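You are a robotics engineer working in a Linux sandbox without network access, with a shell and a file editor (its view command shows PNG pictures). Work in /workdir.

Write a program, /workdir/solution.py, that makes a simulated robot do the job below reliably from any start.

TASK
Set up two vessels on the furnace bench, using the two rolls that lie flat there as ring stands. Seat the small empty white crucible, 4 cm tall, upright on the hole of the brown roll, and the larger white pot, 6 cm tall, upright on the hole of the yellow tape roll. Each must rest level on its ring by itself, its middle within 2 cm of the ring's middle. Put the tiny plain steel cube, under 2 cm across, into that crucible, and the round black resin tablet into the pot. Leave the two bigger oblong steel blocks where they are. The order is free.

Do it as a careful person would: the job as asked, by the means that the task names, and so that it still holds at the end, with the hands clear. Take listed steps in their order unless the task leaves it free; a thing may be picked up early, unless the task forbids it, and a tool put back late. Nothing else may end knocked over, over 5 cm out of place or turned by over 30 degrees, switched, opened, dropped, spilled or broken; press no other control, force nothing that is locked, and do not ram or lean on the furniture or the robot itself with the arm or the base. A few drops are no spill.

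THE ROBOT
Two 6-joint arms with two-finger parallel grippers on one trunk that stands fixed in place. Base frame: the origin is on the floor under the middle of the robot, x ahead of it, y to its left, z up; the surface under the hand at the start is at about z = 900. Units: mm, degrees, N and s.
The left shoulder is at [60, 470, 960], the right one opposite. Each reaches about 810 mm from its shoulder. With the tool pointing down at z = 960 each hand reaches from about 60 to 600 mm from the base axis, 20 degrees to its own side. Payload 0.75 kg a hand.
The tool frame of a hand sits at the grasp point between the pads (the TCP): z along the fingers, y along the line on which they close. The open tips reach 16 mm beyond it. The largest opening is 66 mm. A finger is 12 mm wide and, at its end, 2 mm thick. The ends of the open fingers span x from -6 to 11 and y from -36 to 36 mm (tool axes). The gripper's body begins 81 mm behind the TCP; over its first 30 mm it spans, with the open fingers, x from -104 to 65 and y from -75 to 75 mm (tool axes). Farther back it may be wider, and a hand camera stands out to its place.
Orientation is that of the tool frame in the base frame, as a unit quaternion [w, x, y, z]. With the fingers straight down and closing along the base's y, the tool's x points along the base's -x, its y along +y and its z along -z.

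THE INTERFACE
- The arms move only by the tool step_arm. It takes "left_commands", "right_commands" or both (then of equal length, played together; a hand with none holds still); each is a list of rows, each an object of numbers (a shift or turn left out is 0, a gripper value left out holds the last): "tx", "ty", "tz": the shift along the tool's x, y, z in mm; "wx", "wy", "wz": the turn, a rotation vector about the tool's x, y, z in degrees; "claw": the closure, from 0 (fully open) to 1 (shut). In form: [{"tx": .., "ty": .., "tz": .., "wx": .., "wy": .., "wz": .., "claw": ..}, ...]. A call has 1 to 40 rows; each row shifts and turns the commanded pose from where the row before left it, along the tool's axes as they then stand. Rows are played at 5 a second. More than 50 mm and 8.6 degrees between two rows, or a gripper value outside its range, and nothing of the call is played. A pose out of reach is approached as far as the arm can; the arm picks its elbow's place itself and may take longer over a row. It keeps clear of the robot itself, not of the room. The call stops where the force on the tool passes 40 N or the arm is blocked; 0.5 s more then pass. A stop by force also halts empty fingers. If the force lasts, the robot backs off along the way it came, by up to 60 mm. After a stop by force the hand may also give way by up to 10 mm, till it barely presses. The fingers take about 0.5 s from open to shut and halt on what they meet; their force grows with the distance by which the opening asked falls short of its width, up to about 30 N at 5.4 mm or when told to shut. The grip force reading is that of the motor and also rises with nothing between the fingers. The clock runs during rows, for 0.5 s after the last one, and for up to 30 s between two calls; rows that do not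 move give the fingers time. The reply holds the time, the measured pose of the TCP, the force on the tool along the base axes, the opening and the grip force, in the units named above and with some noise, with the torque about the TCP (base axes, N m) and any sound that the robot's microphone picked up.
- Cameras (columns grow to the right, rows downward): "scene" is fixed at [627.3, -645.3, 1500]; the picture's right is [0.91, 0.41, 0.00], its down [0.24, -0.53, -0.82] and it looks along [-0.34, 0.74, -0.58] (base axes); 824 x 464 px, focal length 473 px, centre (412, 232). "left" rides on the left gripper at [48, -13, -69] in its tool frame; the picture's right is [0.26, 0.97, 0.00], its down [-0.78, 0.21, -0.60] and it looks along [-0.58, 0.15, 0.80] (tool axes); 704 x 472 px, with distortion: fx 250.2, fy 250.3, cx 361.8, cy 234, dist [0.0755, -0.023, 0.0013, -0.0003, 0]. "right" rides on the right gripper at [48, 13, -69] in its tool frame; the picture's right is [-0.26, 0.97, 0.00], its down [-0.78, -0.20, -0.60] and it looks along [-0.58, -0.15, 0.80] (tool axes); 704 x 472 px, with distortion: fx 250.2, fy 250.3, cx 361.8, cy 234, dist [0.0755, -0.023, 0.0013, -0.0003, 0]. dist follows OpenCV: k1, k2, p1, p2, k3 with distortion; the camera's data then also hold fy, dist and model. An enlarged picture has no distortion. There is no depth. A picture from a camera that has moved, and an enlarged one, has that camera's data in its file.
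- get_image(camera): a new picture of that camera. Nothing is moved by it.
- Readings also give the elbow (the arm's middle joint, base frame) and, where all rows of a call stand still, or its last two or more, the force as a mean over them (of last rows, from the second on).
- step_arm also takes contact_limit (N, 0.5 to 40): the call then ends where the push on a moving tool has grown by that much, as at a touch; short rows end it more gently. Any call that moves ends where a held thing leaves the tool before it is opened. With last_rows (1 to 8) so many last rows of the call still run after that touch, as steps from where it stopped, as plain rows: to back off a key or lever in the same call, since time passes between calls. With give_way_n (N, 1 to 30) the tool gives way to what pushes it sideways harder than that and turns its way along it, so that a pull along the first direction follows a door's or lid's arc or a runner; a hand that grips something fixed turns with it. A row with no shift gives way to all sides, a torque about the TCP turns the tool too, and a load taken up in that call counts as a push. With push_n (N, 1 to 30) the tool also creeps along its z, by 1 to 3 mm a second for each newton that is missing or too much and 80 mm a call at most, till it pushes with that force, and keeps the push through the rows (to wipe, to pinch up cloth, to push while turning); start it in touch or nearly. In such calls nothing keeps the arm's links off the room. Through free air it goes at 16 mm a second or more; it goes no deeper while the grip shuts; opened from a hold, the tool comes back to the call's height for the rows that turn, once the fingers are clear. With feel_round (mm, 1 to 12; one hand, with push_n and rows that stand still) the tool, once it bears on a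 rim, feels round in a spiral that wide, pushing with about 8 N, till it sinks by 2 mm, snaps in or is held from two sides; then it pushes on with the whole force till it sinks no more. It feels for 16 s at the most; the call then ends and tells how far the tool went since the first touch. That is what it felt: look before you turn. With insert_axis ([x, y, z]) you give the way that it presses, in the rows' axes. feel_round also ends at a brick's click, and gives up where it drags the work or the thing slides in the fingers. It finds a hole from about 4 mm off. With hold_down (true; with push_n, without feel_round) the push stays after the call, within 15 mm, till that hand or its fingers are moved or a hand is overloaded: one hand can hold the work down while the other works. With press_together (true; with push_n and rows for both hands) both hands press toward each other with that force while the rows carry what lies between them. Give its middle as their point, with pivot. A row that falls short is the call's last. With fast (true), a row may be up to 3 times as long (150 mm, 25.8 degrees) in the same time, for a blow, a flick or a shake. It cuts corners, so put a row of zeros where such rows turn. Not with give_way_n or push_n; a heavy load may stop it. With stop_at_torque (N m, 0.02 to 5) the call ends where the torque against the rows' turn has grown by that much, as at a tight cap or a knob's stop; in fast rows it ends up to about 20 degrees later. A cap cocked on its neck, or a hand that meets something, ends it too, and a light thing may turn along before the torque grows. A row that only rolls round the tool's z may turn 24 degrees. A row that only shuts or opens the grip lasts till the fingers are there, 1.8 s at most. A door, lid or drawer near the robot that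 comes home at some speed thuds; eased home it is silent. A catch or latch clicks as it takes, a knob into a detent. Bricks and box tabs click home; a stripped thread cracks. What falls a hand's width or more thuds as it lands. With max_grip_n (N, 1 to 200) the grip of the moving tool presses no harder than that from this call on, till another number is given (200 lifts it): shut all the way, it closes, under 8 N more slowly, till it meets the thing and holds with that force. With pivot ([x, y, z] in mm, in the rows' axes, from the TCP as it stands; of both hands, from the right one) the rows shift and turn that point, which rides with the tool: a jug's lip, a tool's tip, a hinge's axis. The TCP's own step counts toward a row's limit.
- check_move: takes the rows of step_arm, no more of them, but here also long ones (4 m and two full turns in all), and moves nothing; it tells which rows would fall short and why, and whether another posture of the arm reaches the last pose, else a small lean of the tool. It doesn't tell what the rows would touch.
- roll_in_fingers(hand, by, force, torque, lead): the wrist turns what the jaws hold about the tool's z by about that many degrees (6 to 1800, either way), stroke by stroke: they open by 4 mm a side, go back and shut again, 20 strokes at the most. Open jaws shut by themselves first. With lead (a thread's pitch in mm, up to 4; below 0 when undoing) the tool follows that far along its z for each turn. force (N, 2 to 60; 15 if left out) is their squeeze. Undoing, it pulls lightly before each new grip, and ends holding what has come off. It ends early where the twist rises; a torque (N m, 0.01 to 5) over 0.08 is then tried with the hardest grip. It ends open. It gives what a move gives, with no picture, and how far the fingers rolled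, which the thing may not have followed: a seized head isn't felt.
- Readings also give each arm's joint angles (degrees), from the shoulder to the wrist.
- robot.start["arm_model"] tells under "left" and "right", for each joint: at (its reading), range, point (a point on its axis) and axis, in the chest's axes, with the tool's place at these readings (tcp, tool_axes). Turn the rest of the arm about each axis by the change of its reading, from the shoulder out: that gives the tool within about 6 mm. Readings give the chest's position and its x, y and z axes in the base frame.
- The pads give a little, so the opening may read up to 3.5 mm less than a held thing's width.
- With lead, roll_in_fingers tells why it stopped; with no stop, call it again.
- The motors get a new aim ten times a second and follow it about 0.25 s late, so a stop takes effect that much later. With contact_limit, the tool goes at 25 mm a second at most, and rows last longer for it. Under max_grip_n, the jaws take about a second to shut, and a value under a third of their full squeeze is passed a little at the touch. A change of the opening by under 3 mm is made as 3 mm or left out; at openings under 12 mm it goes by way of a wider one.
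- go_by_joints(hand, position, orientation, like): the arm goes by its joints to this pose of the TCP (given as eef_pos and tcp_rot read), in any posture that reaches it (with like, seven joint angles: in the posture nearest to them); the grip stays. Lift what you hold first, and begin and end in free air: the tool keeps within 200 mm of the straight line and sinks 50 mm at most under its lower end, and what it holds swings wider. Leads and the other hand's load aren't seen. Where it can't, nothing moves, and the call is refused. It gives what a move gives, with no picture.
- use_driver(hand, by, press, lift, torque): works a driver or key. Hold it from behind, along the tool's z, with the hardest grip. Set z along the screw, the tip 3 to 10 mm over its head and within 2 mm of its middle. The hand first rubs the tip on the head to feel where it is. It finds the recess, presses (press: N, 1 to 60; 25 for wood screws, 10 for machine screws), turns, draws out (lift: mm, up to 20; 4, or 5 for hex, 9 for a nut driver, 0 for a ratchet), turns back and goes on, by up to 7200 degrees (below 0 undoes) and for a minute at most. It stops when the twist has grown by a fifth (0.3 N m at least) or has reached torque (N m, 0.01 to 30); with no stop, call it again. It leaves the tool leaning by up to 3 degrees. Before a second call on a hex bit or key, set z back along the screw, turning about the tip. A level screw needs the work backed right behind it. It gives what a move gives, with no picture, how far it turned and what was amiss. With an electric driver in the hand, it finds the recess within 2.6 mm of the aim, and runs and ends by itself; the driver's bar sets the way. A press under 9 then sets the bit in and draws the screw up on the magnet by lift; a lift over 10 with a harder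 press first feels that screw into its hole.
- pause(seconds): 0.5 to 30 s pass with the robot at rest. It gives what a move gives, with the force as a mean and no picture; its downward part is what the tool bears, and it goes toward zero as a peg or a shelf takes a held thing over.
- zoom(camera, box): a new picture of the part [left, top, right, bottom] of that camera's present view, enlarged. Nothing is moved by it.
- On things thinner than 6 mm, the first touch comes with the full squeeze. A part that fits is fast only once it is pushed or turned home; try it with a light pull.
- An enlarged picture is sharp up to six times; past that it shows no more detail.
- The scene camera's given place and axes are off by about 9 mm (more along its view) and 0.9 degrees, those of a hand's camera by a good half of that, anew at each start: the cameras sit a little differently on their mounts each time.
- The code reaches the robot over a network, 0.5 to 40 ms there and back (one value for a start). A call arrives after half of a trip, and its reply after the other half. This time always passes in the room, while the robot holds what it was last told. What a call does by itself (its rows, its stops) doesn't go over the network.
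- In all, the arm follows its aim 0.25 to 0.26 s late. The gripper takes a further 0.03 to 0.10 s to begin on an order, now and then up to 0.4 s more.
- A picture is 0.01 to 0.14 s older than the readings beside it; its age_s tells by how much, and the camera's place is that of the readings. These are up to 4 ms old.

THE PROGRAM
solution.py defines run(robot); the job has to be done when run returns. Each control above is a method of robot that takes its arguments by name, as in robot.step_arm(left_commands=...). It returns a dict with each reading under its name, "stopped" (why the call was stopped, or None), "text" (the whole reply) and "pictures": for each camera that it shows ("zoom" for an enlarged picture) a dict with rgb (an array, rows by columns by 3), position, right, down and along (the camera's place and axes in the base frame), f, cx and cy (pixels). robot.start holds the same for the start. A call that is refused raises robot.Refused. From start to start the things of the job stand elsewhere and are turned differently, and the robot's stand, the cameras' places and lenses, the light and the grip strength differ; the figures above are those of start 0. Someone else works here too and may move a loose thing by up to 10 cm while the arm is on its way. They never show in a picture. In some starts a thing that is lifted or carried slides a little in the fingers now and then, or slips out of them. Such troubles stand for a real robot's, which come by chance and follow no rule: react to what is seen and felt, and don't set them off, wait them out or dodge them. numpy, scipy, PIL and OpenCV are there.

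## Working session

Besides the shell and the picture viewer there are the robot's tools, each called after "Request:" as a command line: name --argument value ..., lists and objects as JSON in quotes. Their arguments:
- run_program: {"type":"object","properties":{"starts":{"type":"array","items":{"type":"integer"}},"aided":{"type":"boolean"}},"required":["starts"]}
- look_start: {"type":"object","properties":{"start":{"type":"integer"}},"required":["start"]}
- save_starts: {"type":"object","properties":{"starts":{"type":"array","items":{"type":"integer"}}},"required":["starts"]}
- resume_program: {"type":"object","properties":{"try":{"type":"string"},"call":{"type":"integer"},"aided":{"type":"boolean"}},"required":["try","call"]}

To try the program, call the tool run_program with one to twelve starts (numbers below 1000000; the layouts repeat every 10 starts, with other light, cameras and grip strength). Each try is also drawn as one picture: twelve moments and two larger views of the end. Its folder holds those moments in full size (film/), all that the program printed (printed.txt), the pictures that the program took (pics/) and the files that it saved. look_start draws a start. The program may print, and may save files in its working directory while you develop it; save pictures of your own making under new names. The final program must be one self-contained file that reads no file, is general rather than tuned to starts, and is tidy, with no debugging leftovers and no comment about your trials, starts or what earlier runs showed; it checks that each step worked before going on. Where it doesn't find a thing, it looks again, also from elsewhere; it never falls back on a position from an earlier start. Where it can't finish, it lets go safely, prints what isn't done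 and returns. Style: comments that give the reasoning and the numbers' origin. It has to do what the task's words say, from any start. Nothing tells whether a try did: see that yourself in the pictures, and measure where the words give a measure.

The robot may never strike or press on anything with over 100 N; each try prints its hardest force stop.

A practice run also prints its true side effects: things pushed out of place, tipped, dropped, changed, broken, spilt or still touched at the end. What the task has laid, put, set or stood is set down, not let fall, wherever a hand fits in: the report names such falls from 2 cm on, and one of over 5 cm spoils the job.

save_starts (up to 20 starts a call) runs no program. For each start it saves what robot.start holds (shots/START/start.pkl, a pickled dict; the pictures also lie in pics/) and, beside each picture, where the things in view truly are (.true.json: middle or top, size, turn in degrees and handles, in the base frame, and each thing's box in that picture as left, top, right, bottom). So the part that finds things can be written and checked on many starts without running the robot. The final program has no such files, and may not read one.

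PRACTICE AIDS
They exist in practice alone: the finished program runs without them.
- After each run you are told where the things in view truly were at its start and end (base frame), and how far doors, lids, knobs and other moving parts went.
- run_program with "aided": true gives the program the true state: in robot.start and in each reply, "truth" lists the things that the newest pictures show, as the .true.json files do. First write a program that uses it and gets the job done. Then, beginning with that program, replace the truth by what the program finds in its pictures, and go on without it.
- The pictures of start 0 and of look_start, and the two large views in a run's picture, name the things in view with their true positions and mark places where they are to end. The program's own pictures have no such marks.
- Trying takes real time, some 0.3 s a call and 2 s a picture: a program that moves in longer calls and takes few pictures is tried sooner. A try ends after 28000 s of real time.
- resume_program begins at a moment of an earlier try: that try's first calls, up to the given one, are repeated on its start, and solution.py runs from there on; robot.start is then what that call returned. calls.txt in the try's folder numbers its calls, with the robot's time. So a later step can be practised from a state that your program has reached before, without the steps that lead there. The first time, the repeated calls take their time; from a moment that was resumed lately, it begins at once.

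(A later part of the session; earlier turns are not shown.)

Request:
run_program --starts '[50,51,52,53,54,55,56,57,58,59]' --aided true

```text
start 50: the program ran to its end; ended at 155 s after 100 calls; force stops 0; side effects: none; picture: runs/020_start50/film.png
truly, at the start (base frame, mm): crucible middle [427.0, -158.0, 920.0], turned 56.0 degrees; emery cloth roll middle [548.0, 8.0, 920.0], turned 18.0 degrees; dosing pot middle [382.0, 197.0, 930.0], turned 55.0 degrees; tape roll middle [305.0, 89.0, 925.0], turned -178.0 degrees; steel section middle [456.0, -287.0, 907.0], turned -49.0 degrees; resin tablet middle [419.0, -68.0, 911.0], turned -46.0 degrees; steel test block middle [340.0, -159.0, 908.0], turned -100.0 degrees; steel test block middle [340.0, -9.0, 908.0], turned -80.0 degrees; curing oven door middle [439.0, 383.0, 1207.0], turned to 0.0 degrees (shut 0.0, open 110.0); quench furnace drop gate middle [638.0, -220.0, 1083.0], slid to 0.0 (shut 0.0, open 122.0); glued stud pair middle [320.0, 400.0, 938.0], turned 90.0 degrees; quench furnace lid middle [681.0, -220.0, 1166.0], turned to -0.0 degrees (shut 0.0, open 100.0); quench pot middle [635.0, -220.0, 968.0], turned 90.0 degrees
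truly, at the end (base frame, mm): crucible middle [549.0, 8.0, 945.0], turned 85.0 degrees; emery cloth roll middle [548.0, 8.0, 920.0], turned 19.0 degrees; dosing pot middle [303.0, 91.0, 980.0], turned 24.0 degrees; tape roll middle [306.0, 88.0, 925.0], turned -179.0 degrees; steel section middle [549.0, 9.0, 938.0], turned 63.0 degrees; resin tablet middle [301.0, 94.0, 965.0], turned -31.0 degrees; curing oven door middle [439.0, 383.0, 1207.0], turned to 0.0 degrees (shut 0.0, open 110.0); quench furnace heat switch middle [505.0, -422.0, 966.0], turned to 0.0 degrees (shut 0.0, open 90.0); steel test block middle [340.0, -159.0, 908.0], turned -100.0 degrees
truly, parts that move: curing oven door turns from 0 (shut) to 110 (open) degrees: 0 at the start, 0 to 0 on the way, 0 at the end; quench furnace drop gate slides from 0 (shut) to 122 (open) mm: 0 at the start, 0 to 0 on the way, 0 at the end; quench furnace lid turns from 0 (shut) to 100 (open) degrees: -0 at the start, -0 to -0 on the way, -0 at the end; quench furnace heat switch turns from 0 (shut) to 90 (open) degrees: 0 at the start, 0 to 0 on the way, 0 at the end
right hand: the cube to the crucible
right hand: the crucible to the brown roll
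left hand: the pot to the yellow roll
left hand: the tablet to the pot
Both vessels are seated and filled.
calls 101 real 349 cpu 37

start 51: the program ran to its end; ended at 181 s after 117 calls; force stops 0; side effects: none; picture: runs/020_start51/film.png
truly, at the start (base frame, mm): crucible middle [277.0, -429.0, 920.0], turned -3.0 degrees; emery cloth roll middle [448.0, -209.0, 920.0], turned -65.0 degrees; dosing pot middle [323.0, 202.0, 930.0], turned -91.0 degrees; tape roll middle [397.0, 13.0, 925.0], turned 161.0 degrees; steel section middle [500.0, -373.0, 907.0], turned 83.0 degrees; resin tablet middle [274.0, -86.0, 911.0], turned 164.0 degrees; curing oven door middle [439.0, 383.0, 1207.0], turned to 0.0 degrees (shut 0.0, open 110.0); glued stud pair middle [330.0, 500.0, 938.0], turned 90.0 degrees; glued stud pair middle [320.0, 400.0, 938.0], turned 90.0 degrees; curing oven heat dial middle [435.0, 451.0, 962.0], turned to -0.0 degrees (shut 0.0, open 180.0); quench furnace heat switch middle [505.0, -422.0, 966.0], turned to 0.0 degrees (shut 0.0, open 90.0); curing oven power switch middle [435.0, 569.0, 962.0], turned to 0.0 degrees (shut 0.0, open 90.0); steel test block middle [340.0, -240.0, 908.0], turned -100.0 degrees; quench furnace drop gate middle [638.0, -220.0, 1083.0], slid to 0.0 (shut 0.0, open 122.0); steel test block middle [340.0, -90.0, 908.0], turned -80.0 degrees; quench furnace lid middle [681.0, -220.0, 1166.0], turned to -0.0 degrees (shut 0.0, open 100.0)
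truly, at the end (base frame, mm): crucible middle [449.0, -209.0, 945.0], turned -18.0 degrees; emery cloth roll middle [449.0, -209.0, 920.0], turned -65.0 degrees; dosing pot middle [399.0, 13.0, 980.0], turned -90.0 degrees; tape roll middle [397.0, 13.0, 925.0], turned 161.0 degrees; resin tablet middle [395.0, 12.0, 972.0], turned -133.0 degrees; glued stud pair middle [320.0, 400.0, 938.0], turned 90.0 degrees; curing oven door middle [439.0, 383.0, 1207.0], turned to 0.0 degrees (shut 0.0, open 110.0); curing oven heat dial middle [435.0, 451.0, 962.0], turned to -0.0 degrees (shut 0.0, open 180.0); quench furnace heat switch middle [505.0, -422.0, 966.0], turned to 0.0 degrees (shut 0.0, open 90.0); steel test block middle [340.0, -240.0, 908.0], turned -100.0 degrees
truly, parts that move: curing oven door turns from 0 (shut) to 110 (open) degrees: 0 at the start, 0 to 0 on the way, 0 at the end; curing oven heat dial turns from 0 (shut) to 180 (open) degrees: -0 at the start, -0 to -0 on the way, -0 at the end; quench furnace heat switch turns from 0 (shut) to 90 (open) degrees: 0 at the start, 0 to 0 on the way, 0 at the end; curing oven power switch turns from 0 (shut) to 90 (open) degrees: 0 at the start, 0 to 0 on the way, 0 at the end; quench furnace drop gate slides from 0 (shut) to 122 (open) mm: 0 at the start, 0 to 0 on the way, 0 at the end; quench furnace lid turns from 0 (shut) to 100 (open) degrees: -0 at the start, -0 to -0 on the way, -0 at the end
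right hand: the cube to the crucible
from near by, the cube lies otherwise than was thought
right hand: the cube to the crucible
right hand: the crucible to the brown roll
left hand: the tablet to the pot
left hand: the pot to the yellow roll
Both vessels are seated and filled.
calls 118 real 403 cpu 44

start 52: the program ran to its end; ended at 194 s after 121 calls; force stops 0; side effects: none; picture: runs/020_start52/film.png
truly, at the start (base frame, mm): crucible middle [571.0, -327.0, 920.0], turned -76.0 degrees; emery cloth roll middle [542.0, -131.0, 920.0], turned 179.0 degrees; dosing pot middle [459.0, 187.0, 930.0], turned -82.0 degrees; tape roll middle [481.0, 56.0, 925.0], turned -160.0 degrees; steel section middle [498.0, -340.0, 907.0], turned 90.0 degrees; resin tablet middle [397.0, -132.0, 911.0], turned -61.0 degrees; glued stud pair middle [430.0, 450.0, 938.0], turned 90.0 degrees; steel test block middle [440.0, -194.0, 908.0], turned -100.0 degrees; glued stud pair middle [420.0, 350.0, 938.0], turned 90.0 degrees; curing oven door middle [539.0, 333.0, 1207.0], turned to 0.0 degrees (shut 0.0, open 110.0); steel test block middle [440.0, -44.0, 908.0], turned -80.0 degrees; curing oven power switch middle [535.0, 519.0, 962.0], turned to 0.0 degrees (shut 0.0, open 90.0); curing oven heat dial middle [535.0, 401.0, 962.0], turned to -0.0 degrees (shut 0.0, open 180.0); quench furnace drop gate middle [738.0, -270.0, 1083.0], slid to 0.0 (shut 0.0, open 122.0)
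truly, at the end (base frame, mm): crucible middle [541.0, -131.0, 945.0], turned -61.0 degrees; emery cloth roll middle [541.0, -131.0, 920.0], turned 179.0 degrees; dosing pot middle [481.0, 56.0, 980.0], turned -97.0 degrees; tape roll middle [481.0, 56.0, 925.0], turned -160.0 degrees; steel section middle [541.0, -132.0, 937.0], turned 29.0 degrees; resin tablet middle [483.0, 57.0, 965.0], turned -31.0 degrees; glued stud pair middle [420.0, 350.0, 938.0], turned 90.0 degrees; curing oven door middle [539.0, 333.0, 1207.0], turned to 0.0 degrees (shut 0.0, open 110.0); steel test block middle [440.0, -194.0, 908.0], turned -100.0 degrees; quench furnace heat switch middle [605.0, -472.0, 966.0], turned to 0.0 degrees (shut 0.0, open 90.0)
truly, parts that move: curing oven door turns from 0 (shut) to 110 (open) degrees: 0 at the start, 0 to 0 on the way, 0 at the end; curing oven power switch turns from 0 (shut) to 90 (open) degrees: 0 at the start, 0 to 0 on the way, 0 at the end; curing oven heat dial turns from 0 (shut) to 180 (open) degrees: -0 at the start, -0 to -0 on the way, -0 at the end; quench furnace drop gate slides from 0 (shut) to 122 (open) mm: 0 at the start, 0 to 0 on the way, 0 at the end; quench furnace lid turns from 0 (shut) to 100 (open) degrees: -0 at the start, -0 to -0 on the way, -0 at the end; quench furnace heat switch turns from 0 (shut) to 90 (open) degrees: 0 at the start, 0 to 0 on the way, 0 at the end
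right hand: the crucible to the brown roll
from near by, the crucible lies otherwise than was thought
right hand: the cube to the crucible
right hand: the crucible to the brown roll
left hand: the tablet to the pot
left hand: the pot to the yellow roll
Both vessels are seated and filled.
calls 122 real 436 cpu 44

start 53: the program ran to its end; ended at 210 s after 130 calls; force stops 0; side effects: none; picture: runs/020_start53/film.png
truly, at the start (base frame, mm): crucible middle [429.0, -288.0, 920.0], turned 62.0 degrees; emery cloth roll middle [621.0, -3.0, 920.0], turned -109.0 degrees; dosing pot middle [424.0, 269.0, 930.0], turned 17.0 degrees; tape roll middle [484.0, 40.0, 925.0], turned 0.0 degrees; steel section middle [541.0, -267.0, 907.0], turned -10.0 degrees; resin tablet middle [415.0, -129.0, 911.0], turned -94.0 degrees; steel test block middle [390.0, -188.0, 908.0], turned -100.0 degrees; steel test block middle [390.0, -38.0, 908.0], turned -80.0 degrees; curing oven door middle [489.0, 333.0, 1207.0], turned to 0.0 degrees (shut 0.0, open 110.0); glued stud pair middle [370.0, 350.0, 938.0], turned 90.0 degrees; quench furnace drop gate middle [688.0, -270.0, 1083.0], slid to 0.0 (shut 0.0, open 122.0); curing oven heat dial middle [485.0, 401.0, 962.0], turned to 0.0 degrees (shut 0.0, open 180.0); glued stud pair middle [380.0, 450.0, 938.0], turned 90.0 degrees; quench pot middle [685.0, -270.0, 968.0], turned 90.0 degrees; quench furnace lid middle [731.0, -270.0, 1166.0], turned to -0.0 degrees (shut 0.0, open 100.0)
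truly, at the end (base frame, mm): crucible middle [617.0, -7.0, 945.0], turned 12.0 degrees; emery cloth roll middle [617.0, -7.0, 920.0], turned -108.0 degrees; dosing pot middle [485.0, 41.0, 980.0], turned -17.0 degrees; tape roll middle [484.0, 40.0, 925.0], turned 0.0 degrees; steel section middle [617.0, -7.0, 937.0], turned 180.0 degrees; resin tablet middle [481.0, 40.0, 965.0], turned -62.0 degrees; glued stud pair middle [380.0, 450.0, 938.0], turned 90.0 degrees; glued stud pair middle [370.0, 350.0, 938.0], turned 90.0 degrees; curing oven door middle [489.0, 333.0, 1207.0], turned to 0.0 degrees (shut 0.0, open 110.0); quench furnace heat switch middle [555.0, -472.0, 966.0], turned to 0.0 degrees (shut 0.0, open 90.0); steel test block middle [390.0, -188.0, 908.0], turned -100.0 degrees
truly, parts that move: curing oven door turns from 0 (shut) to 110 (open) degrees: 0 at the start, 0 to 0 on the way, 0 at the end; quench furnace drop gate slides from 0 (shut) to 122 (open) mm: 0 at the start, 0 to 0 on the way, 0 at the end; curing oven heat dial turns from 0 (shut) to 180 (open) degrees: 0 at the start, 0 to 0 on the way, 0 at the end; quench furnace lid turns from 0 (shut) to 100 (open) degrees: -0 at the start, -0 to -0 on the way, -0 at the end; quench furnace heat switch turns from 0 (shut) to 90 (open) degrees: 0 at the start, 0 to 0 on the way, 0 at the end; curing oven power switch turns from 0 (shut) to 90 (open) degrees: 0 at the start, 0 to 0 on the way, 0 at the end
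right hand: the cube to the crucible
right hand: the crucible to the brown roll
left hand: the tablet to the pot
left hand: the pot to the yellow roll
right hand: the crucible to the brown roll
Both vessels are seated and filled.
calls 131 real 442 cpu 37

start 54: the program ran to its end; ended at 183 s after 121 calls; force stops 0; side effects: none; picture: runs/020_start54/film.png
truly, at the start (base frame, mm): crucible middle [367.0, -331.0, 920.0], turned 77.0 degrees; emery cloth roll middle [490.0, -144.0, 920.0], turned 77.0 degrees; dosing pot middle [411.0, 138.0, 930.0], turned -137.0 degrees; tape roll middle [500.0, -2.0, 925.0], turned -101.0 degrees; steel section middle [537.0, -311.0, 907.0], turned 143.0 degrees; resin tablet middle [364.0, -131.0, 911.0], turned -86.0 degrees; glued stud pair middle [380.0, 450.0, 938.0], turned 90.0 degrees; curing oven door middle [489.0, 333.0, 1207.0], turned to 0.0 degrees (shut 0.0, open 110.0); glued stud pair middle [370.0, 350.0, 938.0], turned 90.0 degrees; steel test block middle [390.0, -226.0, 908.0], turned -100.0 degrees; curing oven power switch middle [485.0, 519.0, 962.0], turned to 0.0 degrees (shut 0.0, open 90.0); curing oven heat dial middle [485.0, 401.0, 962.0], turned to 0.0 degrees (shut 0.0, open 180.0); steel test block middle [390.0, -76.0, 908.0], turned -80.0 degrees; quench furnace heat switch middle [555.0, -472.0, 966.0], turned to 0.0 degrees (shut 0.0, open 90.0); quench furnace drop gate middle [688.0, -270.0, 1083.0], slid to 0.0 (shut 0.0, open 122.0); quench pot middle [685.0, -270.0, 968.0], turned 90.0 degrees
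truly, at the end (base frame, mm): crucible middle [491.0, -143.0, 945.0], turned 77.0 degrees; emery cloth roll middle [491.0, -144.0, 920.0], turned 77.0 degrees; dosing pot middle [500.0, -1.0, 980.0], turned -139.0 degrees; tape roll middle [500.0, -2.0, 925.0], turned -101.0 degrees; steel section middle [492.0, -143.0, 939.0], turned 24.0 degrees; resin tablet middle [496.0, -4.0, 965.0], turned 3.0 degrees; glued stud pair middle [380.0, 450.0, 938.0], turned 90.0 degrees; glued stud pair middle [370.0, 350.0, 938.0], turned 90.0 degrees; curing oven door middle [489.0, 333.0, 1207.0], turned to 0.0 degrees (shut 0.0, open 110.0); steel test block middle [390.0, -226.0, 908.0], turned -100.0 degrees; quench furnace heat switch middle [555.0, -472.0, 966.0], turned to 0.0 degrees (shut 0.0, open 90.0)
truly, parts that move: curing oven door turns from 0 (shut) to 110 (open) degrees: 0 at the start, 0 to 0 on the way, 0 at the end; curing oven power switch turns from 0 (shut) to 90 (open) degrees: 0 at the start, 0 to 0 on the way, 0 at the end; curing oven heat dial turns from 0 (shut) to 180 (open) degrees: 0 at the start, 0 to 0 on the way, 0 at the end; quench furnace heat switch turns from 0 (shut) to 90 (open) degrees: 0 at the start, 0 to 0 on the way, 0 at the end; quench furnace drop gate slides from 0 (shut) to 122 (open) mm: 0 at the start, 0 to 0 on the way, 0 at the end; quench furnace lid turns from 0 (shut) to 100 (open) degrees: -0 at the start, -0 to -0 on the way, -0 at the end
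right hand: the cube to the crucible
from near by, the cube lies otherwise than was thought
right hand: the cube to the crucible
right hand: the crucible to the brown roll
left hand: the tablet to the pot
right hand: the pot to the yellow roll
Both vessels are seated and filled.
calls 122 real 386 cpu 36

start 55: the program ran to its end; ended at 178 s after 101 calls; force stops 0; side effects: none; picture: runs/020_start55/film.png
truly, at the start (base frame, mm): crucible middle [465.0, -211.0, 920.0], turned -30.0 degrees; emery cloth roll middle [584.0, 34.0, 920.0], turned 83.0 degrees; dosing pot middle [400.0, 307.0, 930.0], turned 91.0 degrees; tape roll middle [345.0, 143.0, 925.0], turned 83.0 degrees; steel section middle [371.0, -150.0, 907.0], turned -164.0 degrees; resin tablet middle [282.0, 10.0, 911.0], turned -15.0 degrees; steel test block middle [389.0, -100.0, 908.0], turned -100.0 degrees; steel test block middle [389.0, 50.0, 908.0], turned -80.0 degrees; curing oven door middle [439.0, 383.0, 1207.0], turned to 0.0 degrees (shut 0.0, open 110.0); glued stud pair middle [320.0, 400.0, 938.0], turned 90.0 degrees; quench furnace drop gate middle [638.0, -220.0, 1083.0], slid to 0.0 (shut 0.0, open 122.0); curing oven heat dial middle [435.0, 451.0, 962.0], turned to -0.0 degrees (shut 0.0, open 180.0); quench furnace lid middle [681.0, -220.0, 1166.0], turned to -0.0 degrees (shut 0.0, open 100.0); quench furnace heat switch middle [505.0, -422.0, 966.0], turned to 0.0 degrees (shut 0.0, open 90.0); quench pot middle [635.0, -220.0, 968.0], turned 90.0 degrees; glued stud pair middle [330.0, 500.0, 938.0], turned 90.0 degrees
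truly, at the end (base frame, mm): crucible middle [586.0, 35.0, 945.0], turned 9.0 degrees; emery cloth roll middle [585.0, 35.0, 920.0], turned 83.0 degrees; dosing pot middle [345.0, 144.0, 980.0], turned 59.0 degrees; tape roll middle [345.0, 143.0, 925.0], turned 83.0 degrees; resin tablet middle [344.0, 150.0, 965.0], turned -125.0 degrees; glued stud pair middle [330.0, 500.0, 938.0], turned 90.0 degrees; glued stud pair middle [320.0, 400.0, 938.0], turned 90.0 degrees; curing oven door middle [439.0, 383.0, 1207.0], turned to 0.0 degrees (shut 0.0, open 110.0); curing oven heat dial middle [435.0, 451.0, 962.0], turned to -0.0 degrees (shut 0.0, open 180.0); quench furnace heat switch middle [505.0, -422.0, 966.0], turned to 0.0 degrees (shut 0.0, open 90.0)
truly, parts that move: curing oven door turns from 0 (shut) to 110 (open) degrees: 0 at the start, 0 to 0 on the way, 0 at the end; quench furnace drop gate slides from 0 (shut) to 122 (open) mm: 0 at the start, 0 to 0 on the way, 0 at the end; curing oven heat dial turns from 0 (shut) to 180 (open) degrees: -0 at the start, -0 to -0 on the way, -0 at the end; quench furnace lid turns from 0 (shut) to 100 (open) degrees: -0 at the start, -0 to -0 on the way, -0 at the end; quench furnace heat switch turns from 0 (shut) to 90 (open) degrees: 0 at the start, 0 to 0 on the way, 0 at the end; curing oven power switch turns from 0 (shut) to 90 (open) degrees: -0 at the start, -0 to -0 on the way, -0 at the end
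right hand: the cube to the crucible
from near by, the cube lies otherwise than was thought
right hand: the cube to the crucible
right hand: the crucible to the brown roll
left hand: the pot to the yellow roll
left hand: the tablet to the pot
Both vessels are seated and filled.
calls 102 real 390 cpu 43

start 56: the program ran to its end; ended at 163 s after 112 calls; force stops 0; side effects: none; picture: runs/020_start56/film.png
truly, at the start (base frame, mm): crucible middle [480.0, -248.0, 920.0], turned -14.0 degrees; emery cloth roll middle [538.0, 5.0, 920.0], turned -11.0 degrees; dosing pot middle [414.0, 236.0, 930.0], turned -133.0 degrees; tape roll middle [391.0, 100.0, 925.0], turned 90.0 degrees; steel section middle [546.0, -106.0, 907.0], turned 132.0 degrees; resin tablet middle [471.0, -96.0, 911.0], turned -98.0 degrees; steel test block middle [401.0, 0.0, 908.0], turned -80.0 degrees; steel test block middle [401.0, -150.0, 908.0], turned -100.0 degrees; curing oven door middle [539.0, 333.0, 1207.0], turned to 0.0 degrees (shut 0.0, open 110.0); glued stud pair middle [420.0, 350.0, 938.0], turned 90.0 degrees; glued stud pair middle [430.0, 450.0, 938.0], turned 90.0 degrees
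truly, at the end (base frame, mm): crucible middle [538.0, 5.0, 945.0], turned 26.0 degrees; emery cloth roll middle [538.0, 5.0, 920.0], turned -11.0 degrees; dosing pot middle [391.0, 101.0, 980.0], turned -161.0 degrees; tape roll middle [391.0, 100.0, 925.0], turned 90.0 degrees; steel section middle [538.0, 6.0, 937.0], turned 161.0 degrees; resin tablet middle [388.0, 105.0, 965.0], turned -111.0 degrees; glued stud pair middle [430.0, 450.0, 938.0], turned 90.0 degrees; glued stud pair middle [420.0, 350.0, 938.0], turned 90.0 degrees; curing oven door middle [539.0, 333.0, 1207.0], turned to 0.0 degrees (shut 0.0, open 110.0); quench furnace heat switch middle [605.0, -472.0, 966.0], turned to -0.0 degrees (shut 0.0, open 90.0); steel test block middle [401.0, -150.0, 908.0], turned -100.0 degrees
truly, parts that move: curing oven door turns from 0 (shut) to 110 (open) degrees: 0 at the start, 0 to 0 on the way, 0 at the end; curing oven power switch turns from 0 (shut) to 90 (open) degrees: -0 at the start, -0 to -0 on the way, -0 at the end; quench furnace drop gate slides from 0 (shut) to 122 (open) mm: 0 at the start, 0 to 0 on the way, 0 at the end; quench furnace lid turns from 0 (shut) to 100 (open) degrees: -0 at the start, -0 to -0 on the way, -0 at the end; quench furnace heat switch turns from 0 (shut) to 90 (open) degrees: -0 at the start, -0 to -0 on the way, -0 at the end; curing oven heat dial turns from 0 (shut) to 180 (open) degrees: -0 at the start, -0 to -0 on the way, -0 at the end
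right hand: the cube to the crucible
right hand: the crucible to the brown roll
left hand: the tablet to the pot
left hand: the pot to the yellow roll
a thing has moved
Both vessels are seated and filled.
calls 113 real 363 cpu 30

start 57: the program ran to its end; ended at 181 s after 120 calls; force stops 0; side effects: none; picture: runs/020_start57/film.png
truly, at the start (base frame, mm): crucible middle [351.0, -197.0, 920.0], turned 15.0 degrees; emery cloth roll middle [510.0, -48.0, 920.0], turned 49.0 degrees; dosing pot middle [350.0, 333.0, 930.0], turned 90.0 degrees; tape roll middle [334.0, 211.0, 925.0], turned -89.0 degrees; steel section middle [427.0, -300.0, 907.0], turned 125.0 degrees; resin tablet middle [317.0, -90.0, 911.0], turned 167.0 degrees; steel test block middle [390.0, -99.0, 908.0], turned -100.0 degrees; steel test block middle [390.0, 51.0, 908.0], turned -80.0 degrees; quench furnace heat switch middle [555.0, -272.0, 966.0], turned to -0.0 degrees (shut 0.0, open 90.0); quench furnace drop gate middle [688.0, -70.0, 1083.0], slid to 0.0 (shut 0.0, open 122.0)
truly, at the end (base frame, mm): crucible middle [511.0, -47.0, 945.0], turned -32.0 degrees; emery cloth roll middle [511.0, -47.0, 920.0], turned 49.0 degrees; dosing pot middle [335.0, 211.0, 980.0], turned 61.0 degrees; tape roll middle [334.0, 211.0, 925.0], turned -89.0 degrees; steel section middle [511.0, -47.0, 937.0], turned -167.0 degrees; resin tablet middle [333.0, 215.0, 965.0], turned 166.0 degrees; glued stud pair middle [370.0, 550.0, 938.0], turned 90.0 degrees; curing oven door middle [489.0, 533.0, 1207.0], turned to 0.0 degrees (shut 0.0, open 110.0); glued stud pair middle [380.0, 650.0, 938.0], turned 90.0 degrees; quench furnace heat switch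 middle [555.0, -272.0, 966.0], turned to -0.0 degrees (shut 0.0, open 90.0)
truly, parts that move: quench furnace heat switch turns from 0 (shut) to 90 (open) degrees: -0 at the start, -0 to -0 on the way, -0 at the end; quench furnace drop gate slides from 0 (shut) to 122 (open) mm: 0 at the start, 0 to 0 on the way, 0 at the end; curing oven door turns from 0 (shut) to 110 (open) degrees: 0 at the start, 0 to 0 on the way, 0 at the end; curing oven heat dial turns from 0 (shut) to 180 (open) degrees: -0 at the start, -0 to -0 on the way, -0 at the end; curing oven power switch turns from 0 (shut) to 90 (open) degrees: -0 at the start, -0 to -0 on the way, -0 at the end; quench furnace lid turns from 0 (shut) to 100 (open) degrees: -0 at the start, -0 to -0 on the way, -0 at the end
right hand: the cube to the crucible
from near by, the cube lies otherwise than was thought
right hand: the cube to the crucible
right hand: the crucible to the brown roll
left hand: the tablet to the pot
left hand: the pot to the yellow roll
Both vessels are seated and filled.
calls 121 real 384 cpu 39

start 58: the program ran to its end; ended at 521 s after 308 calls; force stops 1, the hardest at 40 N; side effects: emery was pushed out of place; picture: runs/020_start58/film.png
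truly, at the start (base frame, mm): crucible middle [503.0, -239.0, 920.0], turned -175.0 degrees; emery cloth roll middle [630.0, 40.0, 920.0], turned -8.0 degrees; dosing pot middle [497.0, 323.0, 930.0], turned -165.0 degrees; tape roll middle [456.0, 168.0, 925.0], turned 31.0 degrees; steel section middle [379.0, -139.0, 907.0], turned -143.0 degrees; resin tablet middle [399.0, 1.0, 911.0], turned 81.0 degrees; steel test block middle [440.0, -86.0, 908.0], turned -100.0 degrees; steel test block middle [440.0, 64.0, 908.0], turned -80.0 degrees; glued stud pair middle [420.0, 350.0, 938.0], turned 90.0 degrees; curing oven door middle [539.0, 333.0, 1207.0], turned to 0.0 degrees (shut 0.0, open 110.0); glued stud pair middle [430.0, 450.0, 938.0], turned 90.0 degrees; curing oven heat dial middle [535.0, 401.0, 962.0], turned to -0.0 degrees (shut 0.0, open 180.0)
truly, at the end (base frame, mm): crucible middle [556.0, 28.0, 945.0], turned -89.0 degrees; emery cloth roll middle [556.0, 28.0, 920.0], turned -2.0 degrees; dosing pot middle [457.0, 168.0, 980.0], turned -171.0 degrees; tape roll middle [456.0, 168.0, 925.0], turned 31.0 degrees; steel section middle [556.0, 29.0, 938.0], turned 22.0 degrees; resin tablet middle [457.0, 168.0, 965.0], turned 52.0 degrees; glued stud pair middle [430.0, 450.0, 938.0], turned 90.0 degrees; glued stud pair middle [420.0, 350.0, 938.0], turned 90.0 degrees; curing oven power switch middle [535.0, 519.0, 962.0], turned to 0.0 degrees (shut 0.0, open 90.0); curing oven door middle [539.0, 333.0, 1207.0], turned to 0.0 degrees (shut 0.0, open 110.0); curing oven heat dial middle [535.0, 401.0, 962.0], turned to -0.0 degrees (shut 0.0, open 180.0); quench furnace heat switch middle [605.0, -472.0, 966.0], turned to 0.0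 degrees (shut 0.0, open 90.0)
truly, parts that move: curing oven door turns from 0 (shut) to 110 (open) degrees: 0 at the start, 0 to 0 on the way, 0 at the end; curing oven heat dial turns from 0 (shut) to 180 (open) degrees: -0 at the start, -0 to -0 on the way, -0 at the end; curing oven power switch turns from 0 (shut) to 90 (open) degrees: 0 at the start, 0 to 0 on the way, 0 at the end; quench furnace drop gate slides from 0 (shut) to 122 (open) mm: 0 at the start, 0 to 0 on the way, 0 at the end; quench furnace lid turns from 0 (shut) to 100 (open) degrees: -0 at the start, -0 to -0 on the way, -0 at the end; quench furnace heat switch turns from 0 (shut) to 90 (open) degrees: 0 at the start, 0 to 0 on the way, 0 at the end
right hand: the cube to the crucible
from near by, the cube lies otherwise than was thought
right hand: the cube to the crucible
right hand: the crucible to the brown roll
right hand: the crucible to the brown roll
the right arm stopped: stopped in row 2 (right hand): the force on the tool
a thing has moved
this hand cannot bring the crucible to a free spot
this hand cannot bring the crucible to a free spot
this hand cannot bring the crucible to a free spot
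this hand cannot bring the crucible to a free spot
this hand cannot bring the crucible to a free spot
this hand cannot bring the crucible to a free spot
this hand cannot bring the crucible to a free spot
right hand: the crucible to the brown roll
right hand: the crucible to a free spot
right hand: the cube to the crucible
from near by, the cube lies otherwise than was thought
right hand: the cube to the crucible
right hand: the crucible to the brown roll
no way is seen to bring the tablet to the pot; looking closer
no way is seen to bring the tablet to the pot; looking closer
left hand: the pot to the yellow roll
left hand: the pot to a free spot
right hand: the tablet to the pot
left hand: the pot to the yellow roll
Both vessels are seated and filled.
calls 309 real 1091 cpu 125

start 59: the program ran to its end; ended at 206 s after 137 calls; force stops 0; side effects: none; picture: runs/020_start59/film.png
truly, at the start (base frame, mm): crucible middle [381.0, -507.0, 920.0], turned 26.0 degrees; emery cloth roll middle [545.0, -71.0, 920.0], turned 178.0 degrees; dosing pot middle [428.0, 173.0, 930.0], turned -57.0 degrees; tape roll middle [392.0, -21.0, 925.0], turned 61.0 degrees; steel section middle [473.0, -476.0, 907.0], turned -109.0 degrees; resin tablet middle [330.0, -304.0, 911.0], turned 168.0 degrees; curing oven door middle [489.0, 333.0, 1207.0], turned to 0.0 degrees (shut 0.0, open 110.0); glued stud pair middle [380.0, 450.0, 938.0], turned 90.0 degrees; glued stud pair middle [370.0, 350.0, 938.0], turned 90.0 degrees; curing oven power switch middle [485.0, 519.0, 962.0], turned to 0.0 degrees (shut 0.0, open 90.0); steel test block middle [390.0, -279.0, 908.0], turned -100.0 degrees; curing oven heat dial middle [485.0, 401.0,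 962.0], turned to 0.0 degrees (shut 0.0, open 180.0); steel test block middle [390.0, -129.0, 908.0], turned -80.0 degrees; quench furnace heat switch middle [555.0, -472.0, 966.0], turned to -0.0 degrees (shut 0.0, open 90.0); quench furnace drop gate middle [688.0, -270.0, 1083.0], slid to 0.0 (shut 0.0, open 122.0); quench furnace lid middle [731.0, -270.0, 1166.0], turned to -0.0 degrees (shut 0.0, open 100.0)
truly, at the end (base frame, mm): crucible middle [546.0, -71.0, 945.0], turned 39.0 degrees; emery cloth roll middle [546.0, -71.0, 920.0], turned 178.0 degrees; dosing pot middle [392.0, -22.0, 980.0], turned -118.0 degrees; tape roll middle [392.0, -21.0, 925.0], turned 61.0 degrees; steel section middle [547.0, -71.0, 937.0], turned 174.0 degrees; resin tablet middle [393.0, -21.0, 965.0], turned -179.0 degrees; glued stud pair middle [380.0, 450.0, 938.0], turned 90.0 degrees; glued stud pair middle [370.0, 350.0, 938.0], turned 90.0 degrees; curing oven door middle [489.0, 333.0, 1207.0], turned to 0.0 degrees (shut 0.0, open 110.0); curing oven power switch middle [485.0, 519.0, 962.0], turned to 0.0 degrees (shut 0.0, open 90.0); curing oven heat dial middle [485.0, 401.0, 962.0], turned to 0.0 degrees (shut 0.0, open 180.0); steel test block middle [390.0, -279.0, 908.0], turned -100.0 degrees; quench furnace heat switch middle [555.0, -472.0, 966.0], turned to -0.0 degrees (shut 0.0, open 90.0); steel test block middle [390.0, -129.0, 908.0], turned -80.0 degrees
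truly, parts that move: curing oven door turns from 0 (shut) to 110 (open) degrees: 0 at the start, 0 to 0 on the way, 0 at the end; curing oven power switch turns from 0 (shut) to 90 (open) degrees: 0 at the start, 0 to 0 on the way, 0 at the end; curing oven heat dial turns from 0 (shut) to 180 (open) degrees: 0 at the start, 0 to 0 on the way, 0 at the end; quench furnace heat switch turns from 0 (shut) to 90 (open) degrees: -0 at the start, -0 to -0 on the way, -0 at the end; quench furnace drop gate slides from 0 (shut) to 122 (open) mm: 0 at the start, 0 to 0 on the way, 0 at the end; quench furnace lid turns from 0 (shut) to 100 (open) degrees: -0 at the start, -0 to -0 on the way, -0 at the end
right hand: the cube to the crucible
from near by, the cube lies otherwise than was thought
right hand: the cube to the crucible
right hand: the crucible to the brown roll
the right arm stopped: stopped in row 8 (right hand): the held thing left t
the crucible has slipped out of the fingers
right hand: the crucible to the brown roll
left hand: the pot to the yellow roll
right hand: the tablet to the pot
Both vessels are seated and filled.
calls 138 real 462 cpu 51
```

```bash
cd /workdir/runs/020_start58; grep -n '##' trace.txt | head -30; awk '/## right hand: the crucible to the brown roll/{c++} c>=1' trace.txt | cut -c1-230 | head -95
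```

```text
6:2 ## right hand: the cube to the crucible
12:6 ## from near by, the cube lies otherwise than was thought
15:7 ## right hand: the cube to the crucible
56:31 ## right hand: the crucible to the brown roll
94:57 ## right hand: the crucible to the brown roll
129:79 ## the right arm stopped: stopped in row 2 (right hand): the force on the tool passed its limit at 40 N (the readings are from after the stop); the commanded pose is now the measured one
137:82 ## a thing has moved
142:84 ## this hand cannot bring the crucible to a free spot
146:85 ## this hand cannot bring the crucible to a free spot
150:86 ## this hand cannot bring the crucible to a free spot
154:87 ## this hand cannot bring the crucible to a free spot
158:88 ## this hand cannot bring the crucible to a free spot
162:89 ## this hand cannot bring the crucible to a free spot
166:90 ## this hand cannot bring the crucible to a free spot
177:97 ## right hand: the crucible to the brown roll
217:122 ## right hand: the crucible to a free spot
253:146 ## right hand: the cube to the crucible
258:149 ## from near by, the cube lies otherwise than was thought
261:150 ## right hand: the cube to the crucible
303:175 ## right hand: the crucible to the brown roll
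336:196 ## no way is seen to bring the tablet to the pot; looking closer
342:201 ## no way is seen to bring the tablet to the pot; looking closer
347:207 ## left hand: the pot to the yellow roll
379:229 ## left hand: the pot to a free spot
412:250 ## right hand: the tablet to the pot
453:277 ## left hand: the pot to the yellow roll
498:308 ## Both vessels are seated and filled.
31 ## right hand: the crucible to the brown roll
32 CLAW right 66.0 -> 66.1 0.0
33 MOVE right 17 to [510.4 -284.3 963.6] az 105 t 60 miss [-3.4 1.4 -2.2 0. -0.2 0.2] q [ 79. 57. 87. -115.] F 20 
34 LOOK right 250 yellow 0.59/56; brown 0.86/42; pot 0.70/20; crucib 0.59/161; tablet 0.77/22; block 0.64/14; second 0.82/17; stud 0.62/8 | new [] | dtool [1.1 -1.4 -0.6 0. -0.3 -0.4]
34  true crucible [503.0, -239.0, 920.0] tilt 0 z [900.0, 940.0] est [499. -238.6 920.4] lean 0.0
35 MOVE right 4 to [506.9 -268.1 953.5] az 105 t 60 miss [-0.4 0.4 -0.4 0.1 -0.1 0.1] q [ 80. 58. 86. -115.] F 5 
36 LOOK right 250 yellow 0.75/53; brown 0.90/41; pot 0.67/15; crucib 0.56/180; tablet 0.92/12; second 0.81/16; stud 0.56/9 | new [] | dtool [0.1 -0.2 -0.2 -0. -0.1 -0.]
36  true crucible [503.0, -239.0, 920.0] tilt 0 z [900.0, 940.0] est [499.1 -238.9 920.4] lean 0.0
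37 MOVE right 5 to [501.4 -247.5 941.] az 105 t 60 miss [1. 0. 1.3 0.1 0.2 0.1] q [ 81. 59. 83. -115.] F 8 
38 MOVE right 1 to [501.4 -247.5 941.] az 105 t 60 miss [0.7 0.4 -0.4 -0.1 -0. 0.1] q [ 81. 59. 83. -115.] F 18 
39 LOOK right 250 brown 0.96/27; crucib 0.80/141; tablet 0.88/8; second 0.67/15 | new [] | dtool [-0.1 0.1 -0.3 -0. -0. -0.1]
39  true crucible [503.0, -239.0, 920.0] tilt 0 z [900.0, 940.0] est [499.1 -239.1 920.4] lean 0.0
40 CLAW right 0.0 -> 43.4 12.7
41 MOVE right 6 to [503. -251.7 965.4] az 105 t 60 miss [-0.4 -0.8 -1.4 0.1 0.7 -0.] q [ 79. 59. 85. -112.] F 9 
42 LOOK right 250 brown 0.75/69; crucib 0.95/128; second 0.78/18 | new [] | dtool [-0. -0.1 -0.2 -0. -0. 0.]
42  true crucible [504.0, -244.0, 944.0] tilt 1 z [923.0, 964.0] est [500.1 -245.7 944.] lean 1.0
42  held [0.5 0. -0.8 -0.4 -0.3 -0.1]
43 MOVE right 18 to [616.9 31.3 998.] az 45 t 60 miss [1. -0.2 5.6 0.3 -0.3 0.2] q [33. 6. 31. -6.] F 36 
44 LOOK right 250 brown 0.97/278; crucib 0.89/130 | new [] | dtool [1.6 2. 1.2 0.2 -0.4 -0.]
44  true crucible [628.0, 37.0, 985.0] tilt 0 z [965.0, 1006.0] est [624.4 38.1 984.9] lean 0.9
44  held [0.6 0. -1.1 -0.5 -0.3 -0.3]
45 MOVE right 4 to [619.2 33.4 988.1] az 45 t 60 miss [-0.6 -0.2 -3.8 -0.1 0.1 0.] q [36. 6. 29. -6.] F 12 
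46 MOVE right 1 to [619.2 33.4 988.1] az 45 t 60 miss [-0.8 -0.1 -1.3 -0.1 0.2 -0.1] q [35. 6. 30. -6.] F 33 
47 LOOK right 250 brown 0.87/297; crucib 0.86/130 | new [] | dtool [0.5 0.6 0.3 -0. -0.1 0.]
47  true crucible [626.0, 37.0, 967.0] tilt 1 z [946.0, 987.0] est [623.4 38.8 966.7] lean 0.2
47  held [0.7 0. -1.2 -0.8 -0.3 -0.7]
48 MOVE right 4 to [622.3 36.5 971.] az 45 t 60 miss [-0.3 0.6 3.2 -0. -0.1 0.] q [34. 6. 29. -6.] F 31 
49 MOVE right 1 to [622.3 36.5 971.] az 45 t 60 miss [0.2 -0.2 -4.4 -0.1 0. -0.2] q [35. 6. 28. -6.] F 14 
50 MOVE right 1 to [622.3 36.5 971.] az 45 t 60 miss [-0.2 0. 3.2 -0.2 -0. -0.] q [34. 6. 29. -6.] F 15 
51 MOVE right 1 to [622.3 36.5 971.] az 45 t 60 miss [-0.3 0.3 -0.1 0.1 0.1 0.2] q [34. 7. 29. -7.] F 25 
52 LOOK right 250 brown 0.89/347; crucib 0.84/83 | new [] | dtool [0.4 0.4 -0.3 -0.1 0. -0.]
52  true crucible [630.0, 41.0, 951.0] tilt 0 z [930.0, 971.0] est [627. 42.2 949.9] lean 0.5
52  held [0.8 -0.1 -1. -0.9 0.1 -0.5]
53 MOVE right 7 to [619.6 34.4 956.2] az 45 t 60 miss [1.4 1.3 7.5 1. -0.9 -0.2] q [40. 7. 23. -7.] F 36 
55 CLAW right 59.4 -> 59.5 0.0
56 MOVE right 10 to [593.3 8. 986.6] az 45 t 62 miss [0.5 0.3 -3. 0.3 0.2 -0.] q [60. 13. 15. -12.] F 30 
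57 LOOK right 250 brown 0.91/238; pot 0.87/31; crucib 0.49/121 | new [] | dtool [0.1 0.4 0. 0.1 -0. 0.]
57  true crucible [631.0, 40.0, 944.0] tilt 9 z [920.0, 968.0] est [626. 40.4 946.4] lean 4.3
57 ## right hand: the crucible to the brown roll
58 CLAW right 66.0 -> 65.5 0.1
59 MOVE right 4 to [599.2 -5.3 981.3] az 61 t 69 miss [-0.3 -0.6 5.4 -0.1 -0.4 -0.4] q [63. 73. 23. -82.] F 8 
60 LOOK right 250 yellow 0.88/59; brown 0.88/198; pot 0.51/143; crucib 0.47/120; stud 0.47/15; second 0.33/27 | new [] | dtool [0.1 1.1 0.6 0. -0.1 0.1]
60  true crucible [631.0, 40.0, 944.0] tilt 9 z [920.0, 968.0] est [626.1 40.6 946.4] lean 4.3
61 MOVE right 5 to [608.6 11.2 974.1] az 61 t 69 miss [-0.8 -0.4 -3.1 -0.5 0.2 0.2] q [56. 68. 24. -76.] F 23 
62 MOVE right 1 to [608.6 11.2 974.1] az 61 t 69 miss [-1.1 0. -1. -0. -0. 0.2] q [56. 69. 24. -77.] F 7 
63 LOOK right 250 yellow 0.87/47; brown 0.83/230; pot 0.79/89; crucib 0.84/70; second 0.58/24 | new [] | dtool [-0.5 -0.1 -0.2 0.1 -0. 0.]
63  true crucible [631.0, 40.0, 944.0] tilt 9 z [920.0, 968.0] est [626.5 40.8 946.2] lean 4.6
64 MOVE right 1 to [608.9 11.3 973.8] az 61 t 69 miss [-0.8 0.1 -0.4 -0. 0.2 -0.1] q [55. 69. 23. -77.] F 22 
65 LOOK right 250 yellow 0.87/39; brown 0.86/251; pot 0.74/94; crucib 0.86/72; second 0.65/17 | new [] | dtool [-0.2 -0. -0.1 -0. 0. 0.]
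65  true crucible [631.0, 40.0, 944.0] tilt 9 z [920.0, 968.0] est [626.6 41. 946.3] lean 4.5
66 MOVE right 6 to [620.7 31.7 965.] az 61 t 69 miss [-0. 0.3 0. -0.1 0.2 -0.4] q [43. 58. 24. -65.] F 26 
67 LOOK right 250 brown 0.81/297; pot 0.88/86; crucib 0.45/86 | new [] | dtool [0.3 0.3 0.5 -0. 0. 0.]
67  true crucible [631.0, 40.0, 944.0] tilt 9 z [920.0, 968.0] est [626.5 40.9 946.3] lean 4.5
68 CLAW right 0.0 -> 42.3 12.7
69 MOVE right 6 to [617.8 29.3 991.] az 61 t 69 miss [0.8 -0.5 -6.6 -0.1 0.5 0.2] q [43. 56. 26. -62.] F 25 
70 LOOK right 250 brown 0.23/334?; pot 0.55/143; crucib 0.88/128; second 0.55/11 | new [] | dtool [-0.3 0.3 0.1 -0.2 -0. -0.]
70  true crucible [628.0, 36.0, 963.0] tilt 9 z [938.0, 987.0] est [623.7 37.3 962.9] lean 9.4
70  held [1.8 -0.9 1.9 -0.1 -4.9 -1.9]
71 MOVE right 4 to [620.8 34.4 987.5] az 45 t 60 miss [-1.2 -0.4 2.7 0. -0. 0.2] q [34. 9. 30. -7.] F 37 
72 LOOK right 250 crucib 0.69/205 | new [] | dtool [0. 0. 0. -0. -0. 0.]
72  true crucible [628.0, 38.0, 967.0] tilt 0 z [947.0, 987.0] est [623. 38.2 967.5] lean 1.6
72  held [1.5 -0.9 1.3 0.1 -6.4 -2.3]
73 MOVE right 3 to [624. 37.2 977.1] az 45 t 59 miss [-0.3 0.3 0.9 0.1 -0. 0.1] q [26. 8. 34. -6.] F 35 
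74 LOOK right 250 crucib 0.60/206 | new [] | dtool [-0. -0. -0. -0. -0. 0.]
74  true crucible [631.0, 41.0, 955.0] tilt 3 z [933.0, 977.0] est [625.7 41.2 956.2] lean 0.4
74  held [1.1 -0.8 0.5 0.1 -6.6 -2.4]
75 MOVE right 1 to [624.6 37.6 974.3] az 45 t 58 miss [-0.3 0.8 3.9 0.5 -0.4 0.2] q [26. 8. 34. -6.] F 33 
76 MOVE right 1 to [624.6 37.6 974.3] az 45 t 58 miss [0.2 0.2 1.6 0.2 0.1 -0.2] q [24. 8. 35. -5.] F 26 
77 LOOK right 250 crucib 0.55/207 | new [] | dtool [-0. 0. 0. -0. -0. 0.]
77  true crucible [631.0, 40.0, 953.0] tilt 7 z [929.0, 977.0] est [627. 41.9 955.3] lean 0.6
77  held [-0.1 -0.5 0. 0.3 -6. -2.2]
78 MOVE right 1 to [624.2 37. 973.] az 45 t 59 miss [-0.1 1. -1.9 0.1 0. 0.2] q [28. 8. 32. -6.] F 39 
79 MOVE right 1 to [624.2 37. 973.] az 45 t 59 miss [-0.3 -0.5 -6.2 -0.3 0.2 -0.1] q [29. 8. 32. -6.] F 23 stopped in row 2 (right hand): the force on the tool passed its limit at 40 N (the readings are from after the stop); the c
79 ## the right arm stopped: stopped in row 2 (right hand): the force on the tool passed its limit at 40 N (the readings are from after the stop); the commanded pose is now the measured one
80 LOOK right 250 crucib 0.46/134 | new [] | dtool [-0. 0. 0. 0. 0. 0.]
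80  true crucible [630.0, 37.0, 945.0] tilt 12 z [918.0, 971.0] est [626.4 40.1 947.6] lean 2.3
80  held [-1.1 -0.9 -1.2 0.2 -4.2 -1.7]
81 MOVE right 11 to [467.2 -12.3 957.] az 105 t 61 miss [-1.6 -1.9 -2.5 -0.3 -0. -0.1] q [63. 64. 66. -93.] F 21 
82 LOOK right 250 crucib 0.07/131?; tablet 0.77/150; block 0.88/17 | new [] | dtool [0.7 0.4 -0.4 0.1 0. 0.1]
82  true crucible [467.0, 5.0, 953.0] tilt 61 z [916.0, 989.0] est [464.7 -8.8 935.2] lean 0.1
82  held [-1. -0.9 -1.2 0.2 -4.2 -1.7]
82 ## a thing has moved
83 LOOK right 250 crucib 0.58/153; tablet 0.80/150; block 0.94/52 | new ['brown roll'] | dtool [0. -0. 0. -0. -0. 0.]
83  true crucible [467.0, 5.0, 953.0] tilt 61 z [916.0, 989.0] est [465.8 -8.6 949.7] lean 12.4
83  held [-12. -1.7 -12.3 0.2 8.1 -1.9]
84 MOVE right 7 to [468.4 -21.1 984.2] az 105 t 61 miss [0.7 -0.2 -0.1 -0.1 -0.1 -0.1] q [61. 62. 69. -90.] F 9 
84 ## this hand cannot bring the crucible to a free spot
85 LOOK right 250 yellow 1.00/38; brown 0.93/444; crucib 0.37/127?; tablet 0.41/94; block 0.85/82 | new ['tablet'] | dtool [0.1 -0.2 -0.1 -0.1 0.1 -0.]
85  true crucible [469.0, -2.0, 982.0] tilt 61 z [946.0, 1018.0] est [468.2 -16. 979.4] lean 12.5
85  held [-12. -1.7 -12.3 0.2 8.1 -1.9]
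85 ## this hand cannot bring the crucible to a free spot
86 LOOK right 250 yellow 0.98/43; brown 0.94/444; pot 1.00/8; crucib 0.43/139; tablet 0.72/86; block 0.85/82 | new [] | dtool [-0.1 -0.1 0. -0. -0. -0.]
86  true crucible [469.0, -2.0, 983.0] tilt 61 z [946.0, 1019.0] est [466.1 -11.4 979.6] lean 26.3
86  held [-13.4 -1.3 -12.4 -0.1 21.9 -3.2]
86 ## this hand cannot bring the crucible to a free spot
```

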